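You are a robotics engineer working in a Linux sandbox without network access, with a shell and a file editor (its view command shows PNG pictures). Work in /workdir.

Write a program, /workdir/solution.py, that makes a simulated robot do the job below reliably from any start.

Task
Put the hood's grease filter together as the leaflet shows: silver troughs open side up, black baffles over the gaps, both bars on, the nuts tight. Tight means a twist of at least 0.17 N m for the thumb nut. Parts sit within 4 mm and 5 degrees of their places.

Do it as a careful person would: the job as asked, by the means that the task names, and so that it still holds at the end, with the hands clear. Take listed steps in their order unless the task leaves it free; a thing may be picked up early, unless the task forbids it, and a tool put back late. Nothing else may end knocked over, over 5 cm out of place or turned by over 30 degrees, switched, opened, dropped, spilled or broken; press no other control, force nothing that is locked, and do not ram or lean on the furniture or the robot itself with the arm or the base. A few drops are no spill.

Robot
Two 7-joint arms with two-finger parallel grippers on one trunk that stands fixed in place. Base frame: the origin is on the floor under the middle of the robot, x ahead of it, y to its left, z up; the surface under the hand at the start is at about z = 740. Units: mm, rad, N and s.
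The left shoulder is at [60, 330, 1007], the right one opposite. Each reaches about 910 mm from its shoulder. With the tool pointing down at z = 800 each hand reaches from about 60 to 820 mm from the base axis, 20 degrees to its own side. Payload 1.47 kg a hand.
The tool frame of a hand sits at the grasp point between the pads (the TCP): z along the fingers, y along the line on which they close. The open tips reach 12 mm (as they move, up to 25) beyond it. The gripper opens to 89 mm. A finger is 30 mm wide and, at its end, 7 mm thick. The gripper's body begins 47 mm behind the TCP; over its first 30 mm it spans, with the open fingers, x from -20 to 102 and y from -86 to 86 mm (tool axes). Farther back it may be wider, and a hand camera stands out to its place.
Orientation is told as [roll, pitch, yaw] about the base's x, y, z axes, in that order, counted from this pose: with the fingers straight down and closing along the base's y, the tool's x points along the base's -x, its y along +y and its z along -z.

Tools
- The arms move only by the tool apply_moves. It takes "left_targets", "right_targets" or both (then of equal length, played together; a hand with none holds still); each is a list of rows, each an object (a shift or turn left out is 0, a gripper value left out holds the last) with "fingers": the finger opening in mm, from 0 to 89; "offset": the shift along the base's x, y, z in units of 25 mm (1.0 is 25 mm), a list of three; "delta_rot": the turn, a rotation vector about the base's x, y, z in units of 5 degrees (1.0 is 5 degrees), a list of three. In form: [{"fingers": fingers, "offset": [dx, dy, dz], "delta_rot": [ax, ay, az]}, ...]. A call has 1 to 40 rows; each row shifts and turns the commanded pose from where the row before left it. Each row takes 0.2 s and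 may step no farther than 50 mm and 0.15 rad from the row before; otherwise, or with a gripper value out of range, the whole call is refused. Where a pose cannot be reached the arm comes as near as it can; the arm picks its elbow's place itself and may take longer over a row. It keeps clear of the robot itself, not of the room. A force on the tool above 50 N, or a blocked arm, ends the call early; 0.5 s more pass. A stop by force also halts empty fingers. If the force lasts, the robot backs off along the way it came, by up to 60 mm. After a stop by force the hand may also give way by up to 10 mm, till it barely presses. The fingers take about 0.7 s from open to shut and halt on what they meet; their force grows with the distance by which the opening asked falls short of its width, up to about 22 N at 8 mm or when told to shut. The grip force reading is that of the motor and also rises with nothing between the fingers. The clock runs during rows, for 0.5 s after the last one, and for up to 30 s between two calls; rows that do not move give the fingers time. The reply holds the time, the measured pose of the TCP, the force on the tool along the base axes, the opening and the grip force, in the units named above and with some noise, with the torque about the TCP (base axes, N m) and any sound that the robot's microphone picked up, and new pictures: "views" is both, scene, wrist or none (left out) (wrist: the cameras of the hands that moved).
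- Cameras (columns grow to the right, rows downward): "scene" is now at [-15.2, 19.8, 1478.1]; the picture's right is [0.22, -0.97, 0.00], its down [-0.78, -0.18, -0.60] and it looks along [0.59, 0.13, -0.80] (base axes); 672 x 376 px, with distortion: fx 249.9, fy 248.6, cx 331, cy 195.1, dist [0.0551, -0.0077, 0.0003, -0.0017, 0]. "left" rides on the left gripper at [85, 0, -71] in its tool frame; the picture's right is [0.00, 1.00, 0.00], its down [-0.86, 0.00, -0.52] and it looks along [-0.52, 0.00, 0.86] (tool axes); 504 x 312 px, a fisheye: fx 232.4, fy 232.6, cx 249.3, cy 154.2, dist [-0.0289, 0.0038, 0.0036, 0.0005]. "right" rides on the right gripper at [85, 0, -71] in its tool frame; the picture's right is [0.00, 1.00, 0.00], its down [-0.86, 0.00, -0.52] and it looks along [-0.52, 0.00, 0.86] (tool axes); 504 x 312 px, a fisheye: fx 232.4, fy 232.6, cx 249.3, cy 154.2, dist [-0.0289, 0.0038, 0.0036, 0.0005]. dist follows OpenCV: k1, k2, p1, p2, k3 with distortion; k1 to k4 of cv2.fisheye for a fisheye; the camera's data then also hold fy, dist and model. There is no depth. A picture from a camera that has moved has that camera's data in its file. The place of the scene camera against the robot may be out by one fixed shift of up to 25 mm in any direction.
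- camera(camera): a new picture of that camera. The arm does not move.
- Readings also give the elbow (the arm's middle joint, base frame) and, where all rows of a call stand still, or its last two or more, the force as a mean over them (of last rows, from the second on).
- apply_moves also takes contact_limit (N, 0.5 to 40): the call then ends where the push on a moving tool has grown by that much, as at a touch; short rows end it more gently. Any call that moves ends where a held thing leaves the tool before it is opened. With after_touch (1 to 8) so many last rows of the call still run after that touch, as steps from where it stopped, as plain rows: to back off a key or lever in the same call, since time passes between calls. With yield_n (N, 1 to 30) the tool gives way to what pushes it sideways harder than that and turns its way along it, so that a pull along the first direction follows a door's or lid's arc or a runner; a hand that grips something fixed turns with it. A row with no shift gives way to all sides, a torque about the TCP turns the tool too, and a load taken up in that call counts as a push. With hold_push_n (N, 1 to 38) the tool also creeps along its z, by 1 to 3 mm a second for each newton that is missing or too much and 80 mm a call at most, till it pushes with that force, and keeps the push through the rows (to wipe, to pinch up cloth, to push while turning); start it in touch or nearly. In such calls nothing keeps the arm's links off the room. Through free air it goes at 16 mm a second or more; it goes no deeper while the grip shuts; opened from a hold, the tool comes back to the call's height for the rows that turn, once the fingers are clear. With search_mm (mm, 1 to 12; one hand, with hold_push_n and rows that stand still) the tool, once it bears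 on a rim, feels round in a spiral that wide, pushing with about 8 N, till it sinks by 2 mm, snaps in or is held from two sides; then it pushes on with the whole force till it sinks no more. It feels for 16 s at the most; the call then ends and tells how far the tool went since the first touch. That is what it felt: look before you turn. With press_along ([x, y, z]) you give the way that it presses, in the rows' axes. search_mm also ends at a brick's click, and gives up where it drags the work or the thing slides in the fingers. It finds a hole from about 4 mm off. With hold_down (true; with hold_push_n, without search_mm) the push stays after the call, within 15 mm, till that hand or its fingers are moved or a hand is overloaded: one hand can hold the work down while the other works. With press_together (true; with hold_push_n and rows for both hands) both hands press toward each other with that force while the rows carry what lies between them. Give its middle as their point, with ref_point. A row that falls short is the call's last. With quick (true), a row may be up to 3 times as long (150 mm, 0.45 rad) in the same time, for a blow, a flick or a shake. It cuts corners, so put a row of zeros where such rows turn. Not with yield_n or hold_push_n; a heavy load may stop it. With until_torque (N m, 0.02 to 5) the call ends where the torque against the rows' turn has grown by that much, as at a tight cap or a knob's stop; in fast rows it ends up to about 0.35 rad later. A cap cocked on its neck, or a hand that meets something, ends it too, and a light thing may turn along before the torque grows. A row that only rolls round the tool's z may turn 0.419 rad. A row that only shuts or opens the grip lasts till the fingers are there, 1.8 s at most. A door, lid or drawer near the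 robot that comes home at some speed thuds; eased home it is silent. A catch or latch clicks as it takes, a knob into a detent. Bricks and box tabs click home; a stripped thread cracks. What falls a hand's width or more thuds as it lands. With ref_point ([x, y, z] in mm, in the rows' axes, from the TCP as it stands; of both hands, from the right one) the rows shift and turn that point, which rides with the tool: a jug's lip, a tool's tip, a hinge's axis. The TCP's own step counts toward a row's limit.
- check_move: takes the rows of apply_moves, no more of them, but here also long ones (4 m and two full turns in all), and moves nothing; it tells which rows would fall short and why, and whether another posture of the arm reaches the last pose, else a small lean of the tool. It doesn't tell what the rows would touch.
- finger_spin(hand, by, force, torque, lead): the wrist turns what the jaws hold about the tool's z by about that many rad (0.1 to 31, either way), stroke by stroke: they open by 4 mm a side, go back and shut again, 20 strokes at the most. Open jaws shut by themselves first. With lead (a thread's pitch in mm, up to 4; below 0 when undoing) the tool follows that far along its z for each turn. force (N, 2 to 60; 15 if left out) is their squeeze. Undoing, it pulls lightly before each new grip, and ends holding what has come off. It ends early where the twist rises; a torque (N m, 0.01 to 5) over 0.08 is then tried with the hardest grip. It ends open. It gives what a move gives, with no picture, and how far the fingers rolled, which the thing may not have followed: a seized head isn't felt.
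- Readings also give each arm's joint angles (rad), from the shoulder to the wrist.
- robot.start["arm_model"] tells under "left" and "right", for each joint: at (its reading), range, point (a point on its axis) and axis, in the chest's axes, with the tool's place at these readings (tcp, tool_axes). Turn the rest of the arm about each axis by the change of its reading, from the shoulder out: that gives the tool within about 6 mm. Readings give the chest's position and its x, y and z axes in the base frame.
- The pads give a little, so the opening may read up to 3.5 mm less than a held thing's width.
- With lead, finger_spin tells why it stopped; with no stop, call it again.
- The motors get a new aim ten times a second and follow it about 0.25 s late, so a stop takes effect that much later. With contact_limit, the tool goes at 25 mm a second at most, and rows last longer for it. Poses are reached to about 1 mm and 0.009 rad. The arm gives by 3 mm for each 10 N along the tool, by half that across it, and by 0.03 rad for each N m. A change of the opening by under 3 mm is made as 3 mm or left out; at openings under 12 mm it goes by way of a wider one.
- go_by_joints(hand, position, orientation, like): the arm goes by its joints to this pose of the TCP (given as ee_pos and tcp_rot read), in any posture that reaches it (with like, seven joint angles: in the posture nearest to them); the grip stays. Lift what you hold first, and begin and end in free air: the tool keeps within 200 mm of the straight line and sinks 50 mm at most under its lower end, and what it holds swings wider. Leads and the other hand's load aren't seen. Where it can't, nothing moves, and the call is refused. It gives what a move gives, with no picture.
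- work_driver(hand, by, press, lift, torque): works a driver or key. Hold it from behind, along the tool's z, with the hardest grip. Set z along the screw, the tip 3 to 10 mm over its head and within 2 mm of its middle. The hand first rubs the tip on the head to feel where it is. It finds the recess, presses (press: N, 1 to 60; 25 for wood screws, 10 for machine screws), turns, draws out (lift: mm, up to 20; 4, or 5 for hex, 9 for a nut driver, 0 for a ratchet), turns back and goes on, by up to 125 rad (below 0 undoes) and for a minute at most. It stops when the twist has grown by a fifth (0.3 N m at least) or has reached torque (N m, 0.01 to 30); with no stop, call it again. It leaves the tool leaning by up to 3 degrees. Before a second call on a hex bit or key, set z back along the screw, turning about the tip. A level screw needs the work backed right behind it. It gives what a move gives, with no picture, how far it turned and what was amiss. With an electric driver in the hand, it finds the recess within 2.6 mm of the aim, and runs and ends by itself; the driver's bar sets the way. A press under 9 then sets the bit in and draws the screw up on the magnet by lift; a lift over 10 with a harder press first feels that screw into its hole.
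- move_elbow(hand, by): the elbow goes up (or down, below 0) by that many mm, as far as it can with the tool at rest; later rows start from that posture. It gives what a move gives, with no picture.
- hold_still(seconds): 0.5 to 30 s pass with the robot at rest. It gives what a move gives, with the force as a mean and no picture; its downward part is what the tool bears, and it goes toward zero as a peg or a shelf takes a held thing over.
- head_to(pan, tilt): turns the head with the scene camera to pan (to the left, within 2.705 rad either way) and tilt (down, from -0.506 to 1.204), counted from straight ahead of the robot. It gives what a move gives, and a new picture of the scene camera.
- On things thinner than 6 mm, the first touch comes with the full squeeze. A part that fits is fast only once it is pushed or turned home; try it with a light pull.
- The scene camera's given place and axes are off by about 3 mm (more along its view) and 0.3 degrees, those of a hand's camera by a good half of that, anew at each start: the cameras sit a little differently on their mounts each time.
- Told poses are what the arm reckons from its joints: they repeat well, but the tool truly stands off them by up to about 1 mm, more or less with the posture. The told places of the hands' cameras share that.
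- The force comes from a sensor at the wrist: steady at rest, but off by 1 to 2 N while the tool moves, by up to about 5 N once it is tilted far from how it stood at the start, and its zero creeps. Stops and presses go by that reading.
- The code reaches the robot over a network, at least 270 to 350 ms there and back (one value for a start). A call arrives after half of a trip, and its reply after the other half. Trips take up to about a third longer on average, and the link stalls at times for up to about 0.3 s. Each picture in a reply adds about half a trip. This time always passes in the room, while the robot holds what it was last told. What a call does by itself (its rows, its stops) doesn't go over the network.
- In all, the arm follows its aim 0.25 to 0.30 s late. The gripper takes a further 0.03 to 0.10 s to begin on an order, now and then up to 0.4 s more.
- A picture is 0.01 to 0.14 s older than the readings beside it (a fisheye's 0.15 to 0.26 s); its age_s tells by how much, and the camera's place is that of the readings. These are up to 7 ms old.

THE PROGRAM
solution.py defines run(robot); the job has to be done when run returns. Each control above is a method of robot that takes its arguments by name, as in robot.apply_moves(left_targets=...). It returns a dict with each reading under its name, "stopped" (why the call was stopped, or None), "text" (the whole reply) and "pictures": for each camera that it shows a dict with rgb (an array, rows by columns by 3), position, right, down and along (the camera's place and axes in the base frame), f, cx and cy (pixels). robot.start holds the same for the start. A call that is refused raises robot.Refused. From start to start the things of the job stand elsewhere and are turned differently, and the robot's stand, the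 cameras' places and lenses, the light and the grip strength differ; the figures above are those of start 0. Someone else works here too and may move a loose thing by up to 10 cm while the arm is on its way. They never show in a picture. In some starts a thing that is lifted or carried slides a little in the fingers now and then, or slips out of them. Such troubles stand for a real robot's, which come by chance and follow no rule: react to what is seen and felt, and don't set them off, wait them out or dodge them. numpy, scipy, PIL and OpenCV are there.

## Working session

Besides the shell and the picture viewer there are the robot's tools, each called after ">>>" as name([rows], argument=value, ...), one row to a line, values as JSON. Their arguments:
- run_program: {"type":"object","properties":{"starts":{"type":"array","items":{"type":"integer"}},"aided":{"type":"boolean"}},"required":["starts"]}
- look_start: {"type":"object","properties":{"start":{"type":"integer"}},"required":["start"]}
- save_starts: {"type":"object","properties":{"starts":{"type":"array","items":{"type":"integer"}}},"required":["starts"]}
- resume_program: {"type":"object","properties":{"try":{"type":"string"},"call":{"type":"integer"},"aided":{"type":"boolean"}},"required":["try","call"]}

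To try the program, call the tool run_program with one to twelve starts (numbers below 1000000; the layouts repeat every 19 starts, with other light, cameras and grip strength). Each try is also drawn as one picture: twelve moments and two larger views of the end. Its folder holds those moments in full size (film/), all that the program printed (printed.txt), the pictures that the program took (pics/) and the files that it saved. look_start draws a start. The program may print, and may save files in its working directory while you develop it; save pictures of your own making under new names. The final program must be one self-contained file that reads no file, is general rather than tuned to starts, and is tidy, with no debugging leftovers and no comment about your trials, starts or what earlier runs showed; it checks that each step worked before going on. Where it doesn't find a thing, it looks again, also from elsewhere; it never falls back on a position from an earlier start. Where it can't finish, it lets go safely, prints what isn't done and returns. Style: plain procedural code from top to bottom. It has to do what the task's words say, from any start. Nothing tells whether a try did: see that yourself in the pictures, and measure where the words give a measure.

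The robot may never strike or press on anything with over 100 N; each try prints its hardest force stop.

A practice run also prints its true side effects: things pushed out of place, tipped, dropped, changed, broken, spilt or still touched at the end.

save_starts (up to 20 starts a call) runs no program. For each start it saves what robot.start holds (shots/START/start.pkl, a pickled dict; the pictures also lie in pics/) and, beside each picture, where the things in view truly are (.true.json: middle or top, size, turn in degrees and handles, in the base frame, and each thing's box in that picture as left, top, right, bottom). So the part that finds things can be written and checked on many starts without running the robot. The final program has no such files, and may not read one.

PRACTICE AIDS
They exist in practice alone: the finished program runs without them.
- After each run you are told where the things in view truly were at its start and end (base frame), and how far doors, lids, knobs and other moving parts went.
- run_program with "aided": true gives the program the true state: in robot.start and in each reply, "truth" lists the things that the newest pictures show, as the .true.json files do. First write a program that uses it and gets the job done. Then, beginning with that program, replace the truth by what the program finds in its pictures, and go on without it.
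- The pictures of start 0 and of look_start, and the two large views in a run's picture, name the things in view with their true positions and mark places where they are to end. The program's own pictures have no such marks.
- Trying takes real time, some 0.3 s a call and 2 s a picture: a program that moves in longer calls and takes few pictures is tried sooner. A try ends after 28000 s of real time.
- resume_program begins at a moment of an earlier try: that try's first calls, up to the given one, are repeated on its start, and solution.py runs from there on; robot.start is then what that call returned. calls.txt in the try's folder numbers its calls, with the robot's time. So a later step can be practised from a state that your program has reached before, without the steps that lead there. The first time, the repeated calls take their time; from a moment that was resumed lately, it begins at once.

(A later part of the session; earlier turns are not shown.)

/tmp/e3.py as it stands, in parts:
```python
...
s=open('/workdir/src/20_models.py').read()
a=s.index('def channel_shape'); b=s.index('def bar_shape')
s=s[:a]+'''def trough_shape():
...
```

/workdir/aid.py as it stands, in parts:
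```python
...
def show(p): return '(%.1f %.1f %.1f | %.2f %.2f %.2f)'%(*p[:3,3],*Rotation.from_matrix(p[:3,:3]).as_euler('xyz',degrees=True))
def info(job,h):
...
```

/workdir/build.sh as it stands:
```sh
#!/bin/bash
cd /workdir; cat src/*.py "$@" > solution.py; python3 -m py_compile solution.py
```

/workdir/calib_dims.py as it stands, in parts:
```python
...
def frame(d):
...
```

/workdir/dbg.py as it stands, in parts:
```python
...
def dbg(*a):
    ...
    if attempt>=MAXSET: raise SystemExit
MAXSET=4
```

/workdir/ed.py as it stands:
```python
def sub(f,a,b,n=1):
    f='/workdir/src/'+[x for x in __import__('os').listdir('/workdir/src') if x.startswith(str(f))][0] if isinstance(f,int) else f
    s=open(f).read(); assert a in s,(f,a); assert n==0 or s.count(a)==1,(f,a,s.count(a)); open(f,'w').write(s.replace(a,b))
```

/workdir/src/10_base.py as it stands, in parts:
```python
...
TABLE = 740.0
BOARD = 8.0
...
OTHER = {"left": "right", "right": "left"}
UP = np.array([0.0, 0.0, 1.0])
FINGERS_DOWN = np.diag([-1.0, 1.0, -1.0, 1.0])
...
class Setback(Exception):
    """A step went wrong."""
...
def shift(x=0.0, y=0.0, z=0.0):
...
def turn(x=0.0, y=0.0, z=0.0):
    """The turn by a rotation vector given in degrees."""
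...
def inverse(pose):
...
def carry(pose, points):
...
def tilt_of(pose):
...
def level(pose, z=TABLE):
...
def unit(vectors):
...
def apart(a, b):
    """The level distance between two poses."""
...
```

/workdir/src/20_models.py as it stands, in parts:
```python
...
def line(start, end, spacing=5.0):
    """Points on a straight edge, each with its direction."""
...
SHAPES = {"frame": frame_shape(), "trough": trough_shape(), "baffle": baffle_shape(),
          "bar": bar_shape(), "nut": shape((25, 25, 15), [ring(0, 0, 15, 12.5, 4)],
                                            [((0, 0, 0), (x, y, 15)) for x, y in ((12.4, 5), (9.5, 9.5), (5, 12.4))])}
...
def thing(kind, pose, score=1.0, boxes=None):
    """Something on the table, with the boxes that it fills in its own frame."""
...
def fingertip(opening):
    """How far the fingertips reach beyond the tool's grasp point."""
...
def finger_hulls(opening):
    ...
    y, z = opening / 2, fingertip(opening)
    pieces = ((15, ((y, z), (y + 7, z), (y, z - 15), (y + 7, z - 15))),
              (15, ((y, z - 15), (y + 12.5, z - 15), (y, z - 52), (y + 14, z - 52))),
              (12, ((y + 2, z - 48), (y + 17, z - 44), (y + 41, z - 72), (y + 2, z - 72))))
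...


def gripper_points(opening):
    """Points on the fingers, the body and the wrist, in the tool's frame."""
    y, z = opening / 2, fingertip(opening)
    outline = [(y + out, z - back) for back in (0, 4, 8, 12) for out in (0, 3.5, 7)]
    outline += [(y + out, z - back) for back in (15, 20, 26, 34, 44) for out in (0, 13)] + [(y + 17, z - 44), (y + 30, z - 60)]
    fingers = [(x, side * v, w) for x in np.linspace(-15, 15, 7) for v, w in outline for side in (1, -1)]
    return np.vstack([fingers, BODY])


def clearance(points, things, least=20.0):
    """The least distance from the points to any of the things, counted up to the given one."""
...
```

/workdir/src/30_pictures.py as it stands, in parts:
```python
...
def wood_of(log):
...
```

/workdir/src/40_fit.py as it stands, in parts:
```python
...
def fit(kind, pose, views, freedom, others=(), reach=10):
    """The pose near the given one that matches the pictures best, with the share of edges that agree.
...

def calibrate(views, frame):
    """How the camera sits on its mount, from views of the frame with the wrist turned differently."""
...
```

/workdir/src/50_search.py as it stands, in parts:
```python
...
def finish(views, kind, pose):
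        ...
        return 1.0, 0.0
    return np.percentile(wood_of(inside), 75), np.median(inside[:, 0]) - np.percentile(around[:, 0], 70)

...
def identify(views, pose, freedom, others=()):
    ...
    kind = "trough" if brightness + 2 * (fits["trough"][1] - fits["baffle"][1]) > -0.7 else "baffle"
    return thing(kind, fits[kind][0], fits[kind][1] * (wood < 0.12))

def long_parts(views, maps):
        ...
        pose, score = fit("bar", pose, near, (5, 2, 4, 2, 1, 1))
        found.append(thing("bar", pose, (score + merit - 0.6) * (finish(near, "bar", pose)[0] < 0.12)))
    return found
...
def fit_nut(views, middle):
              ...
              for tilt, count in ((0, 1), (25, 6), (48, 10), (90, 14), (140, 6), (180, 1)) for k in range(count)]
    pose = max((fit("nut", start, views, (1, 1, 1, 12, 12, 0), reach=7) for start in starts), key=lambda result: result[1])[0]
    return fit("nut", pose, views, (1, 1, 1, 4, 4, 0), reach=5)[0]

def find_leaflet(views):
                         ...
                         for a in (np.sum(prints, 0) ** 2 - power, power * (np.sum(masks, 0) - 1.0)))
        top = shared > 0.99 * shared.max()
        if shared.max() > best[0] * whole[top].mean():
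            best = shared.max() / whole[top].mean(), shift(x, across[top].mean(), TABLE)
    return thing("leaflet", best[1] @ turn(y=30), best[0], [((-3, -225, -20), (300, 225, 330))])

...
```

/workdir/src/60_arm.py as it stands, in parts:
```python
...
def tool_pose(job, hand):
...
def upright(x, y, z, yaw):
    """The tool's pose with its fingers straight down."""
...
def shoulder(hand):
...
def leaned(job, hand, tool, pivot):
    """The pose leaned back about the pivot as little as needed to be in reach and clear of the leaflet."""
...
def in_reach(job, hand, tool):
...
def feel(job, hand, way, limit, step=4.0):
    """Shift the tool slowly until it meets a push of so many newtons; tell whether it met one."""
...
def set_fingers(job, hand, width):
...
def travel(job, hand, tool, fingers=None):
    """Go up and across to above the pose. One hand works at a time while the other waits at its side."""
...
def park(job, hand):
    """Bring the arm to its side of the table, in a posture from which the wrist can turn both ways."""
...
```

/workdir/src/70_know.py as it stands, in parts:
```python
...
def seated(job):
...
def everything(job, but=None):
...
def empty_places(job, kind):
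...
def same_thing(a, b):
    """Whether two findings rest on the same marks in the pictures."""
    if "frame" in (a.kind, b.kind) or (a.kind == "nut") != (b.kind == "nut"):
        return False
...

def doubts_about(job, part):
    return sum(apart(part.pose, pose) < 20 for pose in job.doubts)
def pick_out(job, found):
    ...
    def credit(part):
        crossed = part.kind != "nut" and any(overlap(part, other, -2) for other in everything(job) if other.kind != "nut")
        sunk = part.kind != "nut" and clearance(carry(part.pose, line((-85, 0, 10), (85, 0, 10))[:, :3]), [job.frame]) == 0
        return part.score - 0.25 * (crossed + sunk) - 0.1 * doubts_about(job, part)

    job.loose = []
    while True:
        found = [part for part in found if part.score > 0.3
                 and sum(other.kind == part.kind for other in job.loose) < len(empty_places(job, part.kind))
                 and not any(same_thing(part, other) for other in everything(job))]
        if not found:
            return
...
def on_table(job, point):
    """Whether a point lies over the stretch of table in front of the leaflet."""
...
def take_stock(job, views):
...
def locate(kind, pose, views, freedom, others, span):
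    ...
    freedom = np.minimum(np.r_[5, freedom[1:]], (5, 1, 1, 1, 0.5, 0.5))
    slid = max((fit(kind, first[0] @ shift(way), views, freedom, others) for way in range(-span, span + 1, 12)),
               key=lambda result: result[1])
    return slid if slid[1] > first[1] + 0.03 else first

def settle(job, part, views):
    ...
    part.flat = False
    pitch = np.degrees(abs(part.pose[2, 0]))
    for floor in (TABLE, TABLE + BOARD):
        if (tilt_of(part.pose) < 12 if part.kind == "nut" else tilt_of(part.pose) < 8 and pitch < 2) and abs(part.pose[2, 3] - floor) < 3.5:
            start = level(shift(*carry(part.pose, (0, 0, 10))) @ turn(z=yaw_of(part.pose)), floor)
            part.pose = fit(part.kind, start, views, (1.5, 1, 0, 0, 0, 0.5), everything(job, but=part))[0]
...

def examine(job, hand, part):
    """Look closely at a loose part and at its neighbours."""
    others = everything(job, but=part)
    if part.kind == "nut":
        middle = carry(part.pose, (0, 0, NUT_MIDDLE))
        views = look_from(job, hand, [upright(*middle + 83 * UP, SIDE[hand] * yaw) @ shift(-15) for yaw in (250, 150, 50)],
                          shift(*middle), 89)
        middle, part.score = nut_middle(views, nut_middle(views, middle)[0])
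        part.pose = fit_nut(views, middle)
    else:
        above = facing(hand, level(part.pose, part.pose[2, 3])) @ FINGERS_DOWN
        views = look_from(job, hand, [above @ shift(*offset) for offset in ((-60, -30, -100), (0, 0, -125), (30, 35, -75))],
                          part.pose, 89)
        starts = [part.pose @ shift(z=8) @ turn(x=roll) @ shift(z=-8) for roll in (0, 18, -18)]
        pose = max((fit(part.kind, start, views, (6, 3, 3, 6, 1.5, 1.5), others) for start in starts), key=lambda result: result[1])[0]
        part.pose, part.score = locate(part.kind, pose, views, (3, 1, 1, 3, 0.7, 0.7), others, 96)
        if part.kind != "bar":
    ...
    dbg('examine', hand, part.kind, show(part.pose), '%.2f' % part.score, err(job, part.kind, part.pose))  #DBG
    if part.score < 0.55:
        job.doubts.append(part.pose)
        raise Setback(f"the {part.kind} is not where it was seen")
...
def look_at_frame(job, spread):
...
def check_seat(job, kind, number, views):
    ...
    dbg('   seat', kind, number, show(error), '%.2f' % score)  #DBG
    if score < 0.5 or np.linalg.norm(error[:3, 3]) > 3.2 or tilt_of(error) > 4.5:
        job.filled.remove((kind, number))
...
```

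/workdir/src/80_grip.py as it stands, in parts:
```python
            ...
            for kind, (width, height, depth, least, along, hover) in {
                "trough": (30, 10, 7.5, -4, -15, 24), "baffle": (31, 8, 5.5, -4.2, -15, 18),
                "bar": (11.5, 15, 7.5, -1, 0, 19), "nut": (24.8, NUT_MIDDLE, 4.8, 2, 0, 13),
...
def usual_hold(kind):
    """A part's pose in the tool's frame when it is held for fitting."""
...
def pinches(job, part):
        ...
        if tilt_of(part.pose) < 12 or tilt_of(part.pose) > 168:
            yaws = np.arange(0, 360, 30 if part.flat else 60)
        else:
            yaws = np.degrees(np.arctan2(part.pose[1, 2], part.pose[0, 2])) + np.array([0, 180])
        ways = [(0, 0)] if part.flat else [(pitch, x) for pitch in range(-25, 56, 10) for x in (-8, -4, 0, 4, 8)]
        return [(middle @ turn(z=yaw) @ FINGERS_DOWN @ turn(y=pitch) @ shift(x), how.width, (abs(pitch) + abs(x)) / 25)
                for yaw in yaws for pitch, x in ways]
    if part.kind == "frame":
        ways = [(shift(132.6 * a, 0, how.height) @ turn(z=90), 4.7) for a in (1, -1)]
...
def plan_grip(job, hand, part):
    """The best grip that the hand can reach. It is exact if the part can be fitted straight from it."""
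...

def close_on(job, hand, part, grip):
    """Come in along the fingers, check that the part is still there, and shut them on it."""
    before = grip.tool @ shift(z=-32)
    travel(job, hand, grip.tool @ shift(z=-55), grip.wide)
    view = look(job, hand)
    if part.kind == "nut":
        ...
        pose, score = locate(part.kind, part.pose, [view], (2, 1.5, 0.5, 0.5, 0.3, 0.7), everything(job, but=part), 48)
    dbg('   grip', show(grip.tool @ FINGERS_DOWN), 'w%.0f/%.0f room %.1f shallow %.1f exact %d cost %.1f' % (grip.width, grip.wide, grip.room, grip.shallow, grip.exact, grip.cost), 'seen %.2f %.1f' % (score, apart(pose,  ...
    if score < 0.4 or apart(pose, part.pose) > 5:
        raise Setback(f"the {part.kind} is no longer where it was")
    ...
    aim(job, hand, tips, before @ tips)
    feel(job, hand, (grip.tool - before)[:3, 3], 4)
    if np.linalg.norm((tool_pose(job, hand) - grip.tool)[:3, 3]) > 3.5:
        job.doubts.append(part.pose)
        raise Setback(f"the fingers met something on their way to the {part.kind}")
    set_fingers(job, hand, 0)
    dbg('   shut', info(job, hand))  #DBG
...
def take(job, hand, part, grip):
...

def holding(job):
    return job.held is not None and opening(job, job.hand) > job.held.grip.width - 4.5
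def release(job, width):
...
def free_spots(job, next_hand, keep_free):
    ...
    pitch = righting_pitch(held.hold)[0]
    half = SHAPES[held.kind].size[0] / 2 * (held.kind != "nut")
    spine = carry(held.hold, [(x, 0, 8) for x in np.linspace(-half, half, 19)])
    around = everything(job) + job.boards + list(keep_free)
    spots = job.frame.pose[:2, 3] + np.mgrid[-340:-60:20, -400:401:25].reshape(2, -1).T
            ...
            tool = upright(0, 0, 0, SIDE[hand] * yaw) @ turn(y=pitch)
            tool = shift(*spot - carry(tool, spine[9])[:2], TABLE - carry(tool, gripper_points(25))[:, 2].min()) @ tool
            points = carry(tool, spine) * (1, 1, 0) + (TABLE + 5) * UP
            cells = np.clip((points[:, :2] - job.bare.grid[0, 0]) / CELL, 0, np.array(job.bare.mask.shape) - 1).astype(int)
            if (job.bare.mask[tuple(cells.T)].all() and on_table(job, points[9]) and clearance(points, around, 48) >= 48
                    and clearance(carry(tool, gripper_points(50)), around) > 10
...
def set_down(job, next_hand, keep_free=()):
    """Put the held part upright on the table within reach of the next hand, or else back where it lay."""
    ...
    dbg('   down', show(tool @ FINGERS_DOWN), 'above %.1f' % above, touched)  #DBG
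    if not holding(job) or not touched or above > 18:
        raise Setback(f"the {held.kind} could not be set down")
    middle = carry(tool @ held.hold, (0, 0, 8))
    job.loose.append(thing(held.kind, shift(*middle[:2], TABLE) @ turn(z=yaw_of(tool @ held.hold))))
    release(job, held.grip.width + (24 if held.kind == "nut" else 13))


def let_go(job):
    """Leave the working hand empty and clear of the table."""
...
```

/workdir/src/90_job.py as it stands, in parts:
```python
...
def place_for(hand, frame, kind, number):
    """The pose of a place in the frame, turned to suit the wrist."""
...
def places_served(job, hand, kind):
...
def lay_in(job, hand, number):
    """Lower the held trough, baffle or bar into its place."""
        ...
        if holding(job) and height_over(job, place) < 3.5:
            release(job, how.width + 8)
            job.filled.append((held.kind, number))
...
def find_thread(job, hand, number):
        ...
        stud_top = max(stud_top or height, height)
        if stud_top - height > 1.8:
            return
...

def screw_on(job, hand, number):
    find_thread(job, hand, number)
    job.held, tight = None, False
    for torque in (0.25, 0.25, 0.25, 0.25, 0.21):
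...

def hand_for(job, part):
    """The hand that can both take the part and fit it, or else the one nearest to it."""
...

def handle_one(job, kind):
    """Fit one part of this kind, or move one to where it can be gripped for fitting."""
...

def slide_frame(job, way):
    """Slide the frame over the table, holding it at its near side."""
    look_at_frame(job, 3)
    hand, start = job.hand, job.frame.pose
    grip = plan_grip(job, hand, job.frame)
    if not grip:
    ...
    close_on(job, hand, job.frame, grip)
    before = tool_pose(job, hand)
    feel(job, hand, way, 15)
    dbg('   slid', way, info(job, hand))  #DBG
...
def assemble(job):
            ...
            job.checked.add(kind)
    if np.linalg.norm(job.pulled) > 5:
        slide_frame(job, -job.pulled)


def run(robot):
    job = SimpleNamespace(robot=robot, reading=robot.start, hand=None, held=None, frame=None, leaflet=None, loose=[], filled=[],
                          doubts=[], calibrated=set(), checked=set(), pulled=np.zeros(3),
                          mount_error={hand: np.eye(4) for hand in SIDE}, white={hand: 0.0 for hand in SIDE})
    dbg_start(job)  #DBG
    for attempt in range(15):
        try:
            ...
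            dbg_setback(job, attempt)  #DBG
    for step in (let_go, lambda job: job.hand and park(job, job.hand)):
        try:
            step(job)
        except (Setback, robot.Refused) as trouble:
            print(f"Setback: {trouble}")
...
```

```bash
cd /workdir && cp -r src tmp/src_023 && python3 - <<'EOF'
from ed import sub
# finger model
sub(20,"""    pieces = ((15, ((y, z), (y + 7, z), (y, z - 15), (y + 7, z - 15))),
              (15, ((y, z - 15), (y + 12.5, z - 15), (y, z - 52), (y + 14, z - 52))),""",
"""    pieces = ((15, ((y, z), (y + 7, z), (y, z - 12), (y + 9, z - 12))),
              (15, ((y, z - 12), (y + 12.5, z - 12), (y, z - 52), (y + 14, z - 52))),""")
sub(20,"""    outline = [(y + out, z - back) for back in (0, 4, 8, 12) for out in (0, 3.5, 7)]
    outline += [(y + out, z - back) for back in (15, 20, 26, 34, 44) for out in (0, 13)] + [(y + 17, z - 44), (y + 30, z - 60)]
""","""    outline = [(y + out, z - back) for back in (0, 4) for out in (0, 3.5, 7)]
    outline += [(y + out, z - back) for back in (8, 12, 16, 21, 27, 35, 44) for out in (0, 6.5, 13)]
    outline += [(y + 17, z - 44), (y + 30, z - 60)]
""")
sub(20,"def clearance(points",'''def spine(part):
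    """Points along the middle of a part."""
    half = SHAPES[part.kind].size[0] / 2 - 12
    return carry(part.pose, [(x, 0, 3 if part.kind == "bar" else 8) for x in np.linspace(-half, half, 25)])


def clearance(points''')
# search
sub(50,"np.percentile(wood_of(inside), 75)","np.median(wood_of(inside))")
sub(50,"(wood < 0.12)","(wood < 0.1)")
sub(50,'pose)[0] < 0.12','pose)[0] < 0.1')
sub(50,"""        top = shared > 0.99 * shared.max()
        if shared.max() > best[0] * whole[top].mean():
            best = shared.max() / whole[top].mean(), shift(x, across[top].mean(), TABLE)
""","""        top = shared >= shared.max() - 0.01 * abs(shared.max())
        agreement = shared.max() / (whole[top].mean() + 1e-9)
        if agreement > best[0]:
            best = agreement, shift(x, across[top].mean(), TABLE)
""")
# know
sub(70,'''def doubts_about(job, part):''','''def sunk(job, part):
    """Whether a finding lies within the frame's walls or a part that is fitted, where nothing loose can be."""
    ends = np.array_split(spine(part), 2)
    return (all(clearance(end, [job.frame]) == 0 for end in ends)
            or any(same_thing(part, other) and part.pose[2, 3] < other.pose[2, 3] + 8 for other in seated(job)))


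def doubts_about(job, part):''')
sub(70,'''        sunk = part.kind != "nut" and clearance(carry(part.pose, line((-85, 0, 10), (85, 0, 10))[:, :3]), [job.frame]) == 0
        return part.score - 0.25 * (crossed + sunk) - 0.1 * doubts_about(job, part)

    job.loose = []
    while True:
        found = [part for part in found if part.score > 0.3
                 and sum(other.kind == part.kind for other in job.loose) < len(empty_places(job, part.kind))
                 and not any(same_thing(part, other) for other in everything(job))]
''','''        return part.score - 0.25 * crossed - 0.1 * doubts_about(job, part)

    job.loose = []
    found = [part for part in found if part.score > 0.35 and not sunk(job, part)]
    while True:
        found = [part for part in found if not any(same_thing(part, other) for other in job.loose)
                 and sum(other.kind == part.kind for other in job.loose) < len(empty_places(job, part.kind))]
''')
sub(70,'''    if "frame" in (a.kind, b.kind) or (a.kind == "nut") != (b.kind == "nut"):''','''    if (a.kind == "nut") != (b.kind == "nut"):''')
sub(70,'''        starts = [part.pose @ shift(z=8) @ turn(x=roll) @ shift(z=-8) for roll in (0, 18, -18)]
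        pose = max((fit(part.kind, start, views, (6, 3, 3, 6, 1.5, 1.5), others) for start in starts), key=lambda result: result[1])[0]
''','''        starts = [part.pose @ shift(z=8) @ turn(*tilt) @ shift(z=-8) for tilt in ((0, 0), (18, 0), (-18, 0), (0, 5), (0, -5))]
        pose = best_fit(part.kind, starts, views, (6, 3, 3, 6, 1.5, 1.5), others)[0]
''')
sub(70,'''    slid = max((fit(kind, first[0] @ shift(way), views, freedom, others) for way in range(-span, span + 1, 12)),
               key=lambda result: result[1])
''','''    slid = best_fit(kind, [first[0] @ shift(way) for way in range(-span, span + 1, 12)], views, freedom, others)
''')
sub(40,'''def calibrate(views''','''def best_fit(kind, starts, views, freedom, others=(), reach=10):
    return max((fit(kind, start, views, freedom, others, reach) for start in starts), key=lambda result: result[1])


def calibrate(views''')
sub(50,'''    pose = max((fit("nut", start, views, (1, 1, 1, 12, 12, 0), reach=7) for start in starts), key=lambda result: result[1])[0]
''','''    pose = best_fit("nut", starts, views, (1, 1, 1, 12, 12, 0), reach=7)[0]
''')
sub(70,"    if part.score < 0.55:\n","    if part.score < 0.57 - 0.04 * doubts_about(job, part) or sunk(job, part):\n")
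sub(70,"> 3.2 or","> 3.8 or")
sub(70,'''    pitch = np.degrees(abs(part.pose[2, 0]))
    for floor in (TABLE, TABLE + BOARD):
        if (tilt_of(part.pose) < 12 if part.kind == "nut" else tilt_of(part.pose) < 8 and pitch < 2) and abs(part.pose[2, 3] - floor) < 3.5:
''','''    tilt, pitch = tilt_of(part.pose), np.degrees(abs(part.pose[2, 0]))
    nearly_flat = tilt < 12 if part.kind == "nut" else tilt < 8 and pitch < 2
    for floor in (TABLE, TABLE + BOARD):
        if nearly_flat and abs(part.pose[2, 3] - floor) < 3.5:
''')
# grip
sub(80,'"trough": (30, 10, 7.5, -4, -15, 24), "baffle": (31, 8, 5.5, -4.2, -15, 18)','"trough": (30, 10, 7.5, -1.5, -15, 24), "baffle": (31, 8, 5.5, -1.7, -15, 18)')
sub(80,'''            yaws = np.arange(0, 360, 30 if part.flat else 60)''','''            yaws = np.arange(0, 360, 15 if part.flat else 60)''')
sub(80,'''        ways = [(0, 0)] if part.flat else [(pitch, x) for pitch in range(-25, 56, 10) for x in (-8, -4, 0, 4, 8)]
        return [(middle @ turn(z=yaw) @ FINGERS_DOWN @ turn(y=pitch) @ shift(x), how.width, (abs(pitch) + abs(x)) / 25)
                for yaw in yaws for pitch, x in ways]
''','''        return [(middle @ turn(z=yaw) @ FINGERS_DOWN @ turn(y=pitch) @ shift(x), how.width, (abs(pitch) + abs(x)) / 25)
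                for yaw in yaws for pitch in ([0] if part.flat else range(-25, 56, 10)) for x in (-8, -4, 0, 4, 8)]
''')
sub(80,'''def close_on(job, hand, part, grip):
    """Come in along the fingers, check that the part is still there, and shut them on it."""
    before = grip.tool @ shift(z=-32)
    travel(job, hand, grip.tool @ shift(z=-55), grip.wide)
''','''def approach(job, hand, part, tool, fingers):
    """Check that the part is still there, and come in along the fingers to this pose beside it."""
    before = tool @ shift(z=-32)
    travel(job, hand, tool @ shift(z=-55), fingers)
''')
sub(80,'''    dbg('   grip', show(grip.tool @ FINGERS_DOWN), 'w%.0f/%.0f room %.1f shallow %.1f exact %d cost %.1f' % (grip.width, grip.wide, grip.room, grip.shallow, grip.exact, grip.cost), 'seen %.2f %.1f' % (score, apart(pose, part.pose)))  #DBG
    if score < 0.4 or''','''    dbg('   near', show(tool @ FINGERS_DOWN), 'seen %.2f %.1f' % (score, apart(pose, part.pose)))  #DBG
    if score < 0.45 or''')
sub(80,'''    feel(job, hand, (grip.tool - before)[:3, 3], 4)
    if np.linalg.norm((tool_pose(job, hand) - grip.tool)[:3, 3]) > 3.5:
        job.doubts.append(part.pose)
        raise Setback(f"the fingers met something on their way to the {part.kind}")
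    set_fingers''','''    feel(job, hand, (tool - before)[:3, 3], 4)
    if np.linalg.norm((tool_pose(job, hand) - tool)[:3, 3]) > 3.5:
        job.doubts.append(part.pose)
        raise Setback(f"the fingers met something on their way to the {part.kind}")


def close_on(job, hand, part, grip):
    dbg('   grip', 'w%.0f/%.0f room %.1f shallow %.1f exact %d cost %.1f' % (grip.width, grip.wide, grip.room, grip.shallow, grip.exact, grip.cost))  #DBG
    approach(job, hand, part, grip.tool, grip.wide)
    set_fingers''')
sub(80,'''def holding(job):''','''def rake(job, hand, part):
    """Draw a long part that lies too far off for a grip nearer, with the fingertips behind it; tell whether that worked."""
    away = unit(part.pose[:3, 1] * (1, 1, 0))
    away *= np.sign(away @ (part.pose - shoulder(hand))[:3, 3])
    around = everything(job, but=part) + job.boards
    near_side = carry(part.pose, line((-95, 0, 4), (95, 0, 4))[:, :3]) - 15 * away
    free = next((way for way in range(0, 70, 4) if clearance(near_side - way * away, around) < 3), 90)
    for along in (0, 15, -15, 30, -30) if free > 20 else ():
        behind = carry(part.pose, (along, 0, 5)) + 39 * away
        tool = upright(*behind + fingertip(40) * UP, np.degrees(np.arctan2(-away[1], -away[0])))
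        tool = leaned(job, hand, tool, behind)[0]
        if tool is not None:
            tool = shift(z=part.pose[2, 3] + 3 - carry(tool, gripper_points(40))[:, 2].min()) @ tool
            if clearance(carry(tool, gripper_points(40)), around + [part, job.leaflet]) > 2 and in_reach(job, hand, tool):
                approach(job, hand, part, tool, 40)
                feel(job, hand, (10 - free) * away, 5)
                dbg('   raked', free, info(job, hand))  #DBG
                part.pose = shift(*((tool_pose(job, hand) - tool)[:3, 3] @ away + 5) * away) @ part.pose
                feel(job, hand, 3 * away + 15 * UP, 5)
                return True
    return False


def holding(job):''')
sub(80,'''    half = SHAPES[held.kind].size[0] / 2 * (held.kind != "nut")
    spine = carry(held.hold, [(x, 0, 8) for x in np.linspace(-half, half, 19)])
''','''    middle = spine(thing(held.kind, held.hold))
''')
sub(80,"carry(tool, spine[9])[:2]","carry(tool, middle.mean(0))[:2]")
sub(80,"points = carry(tool, spine) *","points = carry(tool, middle) *")
sub(80,"on_table(job, points[9]) and clearance(points, around, 48) >= 48","on_table(job, points.mean(0)) and clearance(points, around, 50) >= 50")
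sub(80,'''    if not holding(job) or not touched or above > 18:
        raise Setback(f"the {held.kind} could not be set down")
    middle = carry(tool @ held.hold, (0, 0, 8))
''','''    middle = carry(tool @ held.hold, (0, 0, 8))
    if not holding(job) or not touched or above > 18:
        job.bare.mask[np.linalg.norm(job.bare.grid - middle[:2], axis=2) < 60] = False
        raise Setback(f"the {held.kind} could not be set down")
''')
# job
sub(90,"release(job, how.width + 8)","release(job, how.width + 6)")
sub(90,"if stud_top - height > 1.8:","if stud_top - height > 2.3:")
sub(90,'''def screw_on(job, hand, number):
    find_thread(job, hand, number)
    job.held''','''def tighten(job, hand, number):
    """Spin the nut that is between the fingers down its stud until it is tight."""
    job.held''')
sub(90,'''def handle_one(job, kind):''','''def found_in_place(job, hand, part):
    """If the part already lies in a place or is on a stud, finish it there and tell so."""
    for number in places_served(job, hand, part.kind):
        place = place_for(hand, job.frame.pose, part.kind, number)
        above = (part.pose - place)[2, 3]
        if part.kind == "nut" and apart(part.pose, place) < 4 and above < 8:
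            approach(job, hand, part, shift(z=max(above, 0)) @ place @ inverse(usual_hold("nut")), 38)
            job.loose.remove(part)
            tighten(job, hand, number)
            return True
        if apart(part.pose, place) < 3.5 and above < 2.5 and abs(part.pose[:3, 0] @ place[:3, 0]) > 0.9995:
            job.loose.remove(part)
            job.filled.append((part.kind, number))
            return True
    return False


def handle_one(job, kind):''')
sub(90,'''        examine(job, hand, part)
        grip = plan_grip(job, hand, part)
        if grip:
            take(job, hand, part, grip)
            numbers = places_served(job, hand, kind)
            if not (numbers and grip.exact):
                set_down(job, hand if numbers else OTHER[hand])
                return
            job.held.hold = shift(*job.held.hold[:3, 3]) @ FINGERS_DOWN
            (screw_on if kind == "nut" else lay_in)(job, hand, numbers[0])
            return
''','''        examine(job, hand, part)
        if found_in_place(job, hand, part):
            return
        grip = plan_grip(job, hand, part)
        if grip:
            take(job, hand, part, grip)
            deliver(job, hand)
            return
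        if kind in ("trough", "baffle") and apart(shoulder(hand), part.pose) > 700 and rake(job, hand, part):
            return
''')
sub(90,'''def hand_for(job, part):''','''def deliver(job, hand):
    """Fit the held part, or set it down for a better grip or for the other hand."""
    held = job.held
    numbers = places_served(job, hand, held.kind)
    if not (numbers and held.grip.exact):
        set_down(job, hand if numbers else OTHER[hand])
        return
    held.hold = shift(*held.hold[:3, 3]) @ FINGERS_DOWN
    if held.kind == "nut":
        find_thread(job, hand, numbers[0])
        tighten(job, hand, numbers[0])
    else:
        lay_in(job, hand, numbers[0])


def hand_for(job, part):''')
sub(90,'''    """Slide the frame over the table, holding it at its near side."""''','''    """Slide the frame over the table by its near side: drawn in a firm grip, but pushed in a loose one so that it cannot dig in."""''')
sub(90,'''    before = tool_pose(job, hand)
    feel(job, hand, way, 15)''','''    if way[0] > 0:
        set_fingers(job, hand, grip.width + 4)
    before = tool_pose(job, hand)
    feel(job, hand, way, 15)''')
sub(90,'''    look_at_frame(job, 3)
    job.pulled += (job.frame.pose - start)[:3, 3]
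''','''    look_at_frame(job, 5)
''')
sub(90,'''    slide_frame(job, way)
    if not all''','''    job.home = job.home or job.frame.pose[:3, 3].tolist()
    slide_frame(job, way)
    if not all''')
sub(90,'''    if np.linalg.norm(job.pulled) > 5:
        slide_frame(job, -job.pulled)
''','''    if job.home:
        way, job.home = job.home - job.frame.pose[:3, 3], None
        slide_frame(job, way)
''')
sub(90,"pulled=np.zeros(3),","home=None,")
sub(90,"for attempt in range(15):","for attempt in range(24):")
sub(90,'''    for step in (let_go, lambda job: job.hand and park(job, job.hand)):
        try:
            step(job)
        except''','''    for _ in range(3):
        try:
            let_go(job)
            if job.hand:
                park(job, job.hand)
        except''')
sub('dbg.py',"MAXSET=4","MAXSET=8")
EOF
grep -n "remove(part)" src/*; ./build.sh aid.py dbg.py
```

```text
src/90_job.py:137:            job.loose.remove(part)
src/90_job.py:141:            job.loose.remove(part)
```

```bash
cd /workdir && python3 - <<'EOF'
from ed import sub
sub(20,'''def spine(part):
    """Points along the middle of a part."""
    half = SHAPES[part.kind].size[0] / 2 - 12
    return carry(part.pose, [(x, 0, 3 if part.kind == "bar" else 8) for x in np.linspace(-half, half, 25)])
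''','''def spine(kind, pose, short=0.0):
    """Points along the middle of a part, up to so far short of its ends."""
    half = 0.0 if kind == "nut" else SHAPES[kind].size[0] / 2 - short
    return carry(pose, [(x, 0, 10) for x in np.linspace(-half, half, 25)])
''')
sub(70,'''    ends = np.array_split(spine(part), 2)
    return (all(clearance(end, [job.frame]) == 0 for end in ends)
            or any(''','''    return (part.kind != "nut" and clearance(spine(part.kind, part.pose, 22), [job.frame]) == 0
            or any(''')
sub(70,"return part.score - 0.25 * crossed - 0.1","return part.score - 0.25 * crossed - 0.5 * sunk(job, part) - 0.1")
sub(70,"    found = [part for part in found if part.score > 0.35 and not sunk(job, part)]\n","")
sub(70,'''        found = [part for part in found if not any(same_thing(part, other) for other in job.loose)
''','''        found = [part for part in found if part.score > 0.35 and not any(same_thing(part, other) for other in job.loose)
''')
sub(70,'''def same_thing(a, b):''','''def forget(job, part):
    job.loose = [other for other in job.loose if other is not part]


def same_thing(a, b):''')
sub(80,"    job.loose = [other for other in job.loose if other is not part]\n","    forget(job, part)\n")
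sub(90,"job.loose.remove(part)","forget(job, part)",0)
sub(80,"spine(thing(held.kind, held.hold))","spine(held.kind, held.hold)")
sub(80,"clearance(points, around, 50) >= 50","clearance(points, around, 48) >= 48")
sub(80,"near_side = carry(part.pose, line((-95, 0, 4), (95, 0, 4))[:, :3]) - 15 * away","near_side = spine(part.kind, part.pose) - 15 * away - 6 * UP")
EOF
./build.sh aid.py dbg.py
cat > tmp/a.py <<'EOF'
exec(open('/workdir/sv.py').read())
import time
def dbg_stock(job,frames): print('  loose',' '.join('%s(%d,%d,%d|%.2f)'%(p.kind[:3],*p.pose[:3,3],p.score) for p in job.loose if p.kind=='trough'))
def G(g): return g and (show(g.tool@FINGERS_DOWN),g.width,g.wide,round(g.room,1),round(g.shallow,1),g.exact)
def approach(job,hand,part,tool,f): print('approach',show(tool@FINGERS_DOWN)); job.t=tool
def feel(job,hand,way,l): print('feel',way.round()); job.t=shift(*way)@job.t
def tool_pose(job,hand): return getattr(job,'t',upright(400,0,1000,90))
def info(*a): return ''
for run,k in (('023_start3',1),('023_start0',3),('023_start4',2),('023_start14',4),('023_start17',1)):
    S=surveys(run)[k]; job,V=load_survey(S); print(run,k); take_stock(job,V)
    for p in job.loose:
        h=hand_for(job,p)
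        if apart(shoulder(h),p.pose)>730 or run=='023_start14':
            if p.kind!='trough' or p.pose[2,3]<739: p.pose=level(p.pose,748 if p.pose[2,3]>744 else 740); p.flat=True
            t=time.time(); g=plan_grip(job,h,p); print('   ',p.kind,h,show(p.pose),G(g),'%.1fs'%(time.time()-t))
            if not g and p.kind!='nut': print(rake(job,h,p),show(p.pose)); del job.t
EOF
python3 tmp/a.py
```

```text
023_start3 1
  loose tro(851,442,743|0.63)
    baffle right (825.3 -181.0 748.0 | 0.00 0.00 90.36) None 0.2s
approach (854.5 -182.6 781.2 | -4.49 23.60 179.42)
feel [-18.  -0.   0.]
   raked 28 
feel [ 3.  0. 15.]
True (812.3 -181.1 748.0 | 0.00 0.00 90.36)
    nut right (888.0 -226.0 748.0 | 0.00 0.00 0.00) ('(877.8 -227.3 775.2 | -4.12 29.74 178.91)', 24.8, 37.8, 5, np.float64(0.8), np.False_) 0.2s
    trough left (851.8 442.2 743.5 | -1.65 -1.11 104.90) ('(834.4 422.3 777.1 | -16.50 1.01 104.91)', 1, 10, np.float64(2.2), np.float64(8.5), False) 1.0s
023_start0 3
  loose tro(852,432,737|0.65)
    baffle right (788.9 -179.5 748.0 | 0.00 0.00 91.11) ('(786.8 -180.0 776.9 | 5.90 1.10 -88.83)', 31, 44, 5, np.float64(3.0), False) 0.2s
    trough left (852.5 432.5 740.0 | 0.00 0.00 86.44) ('(858.3 445.2 771.9 | 23.55 4.76 -92.57)', 1, 10, np.float64(1.5), np.float64(7.2), False) 1.1s
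023_start4 2
  loose tro(796,378,741|0.65)
    trough left (796.9 378.4 741.8 | -10.85 -0.29 90.83) ('(805.5 393.4 772.5 | 10.85 0.29 -89.17)', 1, 7, np.float64(2.0), np.float64(1.4), False) 1.0s
023_start14 4
  loose 
    nut right (502.0 -332.0 748.0 | 0.00 0.00 0.00) ('(502.0 -332.0 777.9 | 0.00 0.00 135.00)', 24.8, 37.8, 5, np.float64(0.0), np.True_) 0.5s
023_start17 1
  loose tro(734,415,745|0.86) tro(661,397,745|0.84) tro(613,414,746|0.84) tro(794,415,744|0.83)
    baffle right (782.5 -143.8 748.0 | 0.00 0.00 87.69) ('(780.3 -129.6 778.2 | 7.14 2.29 -92.16)', 31, 44, 5, np.float64(4.7), np.False_) 0.2s
    trough left (794.8 415.4 744.8 | -0.99 -0.51 90.25) ('(792.6 399.9 777.2 | -5.47 -0.92 90.31)', 30, 43, 5, np.float64(6.1), False) 0.8s
```

```bash
cd /workdir; python3 -m pyflakes solution.py 2>/dev/null | head
```

```text
(no output)
```

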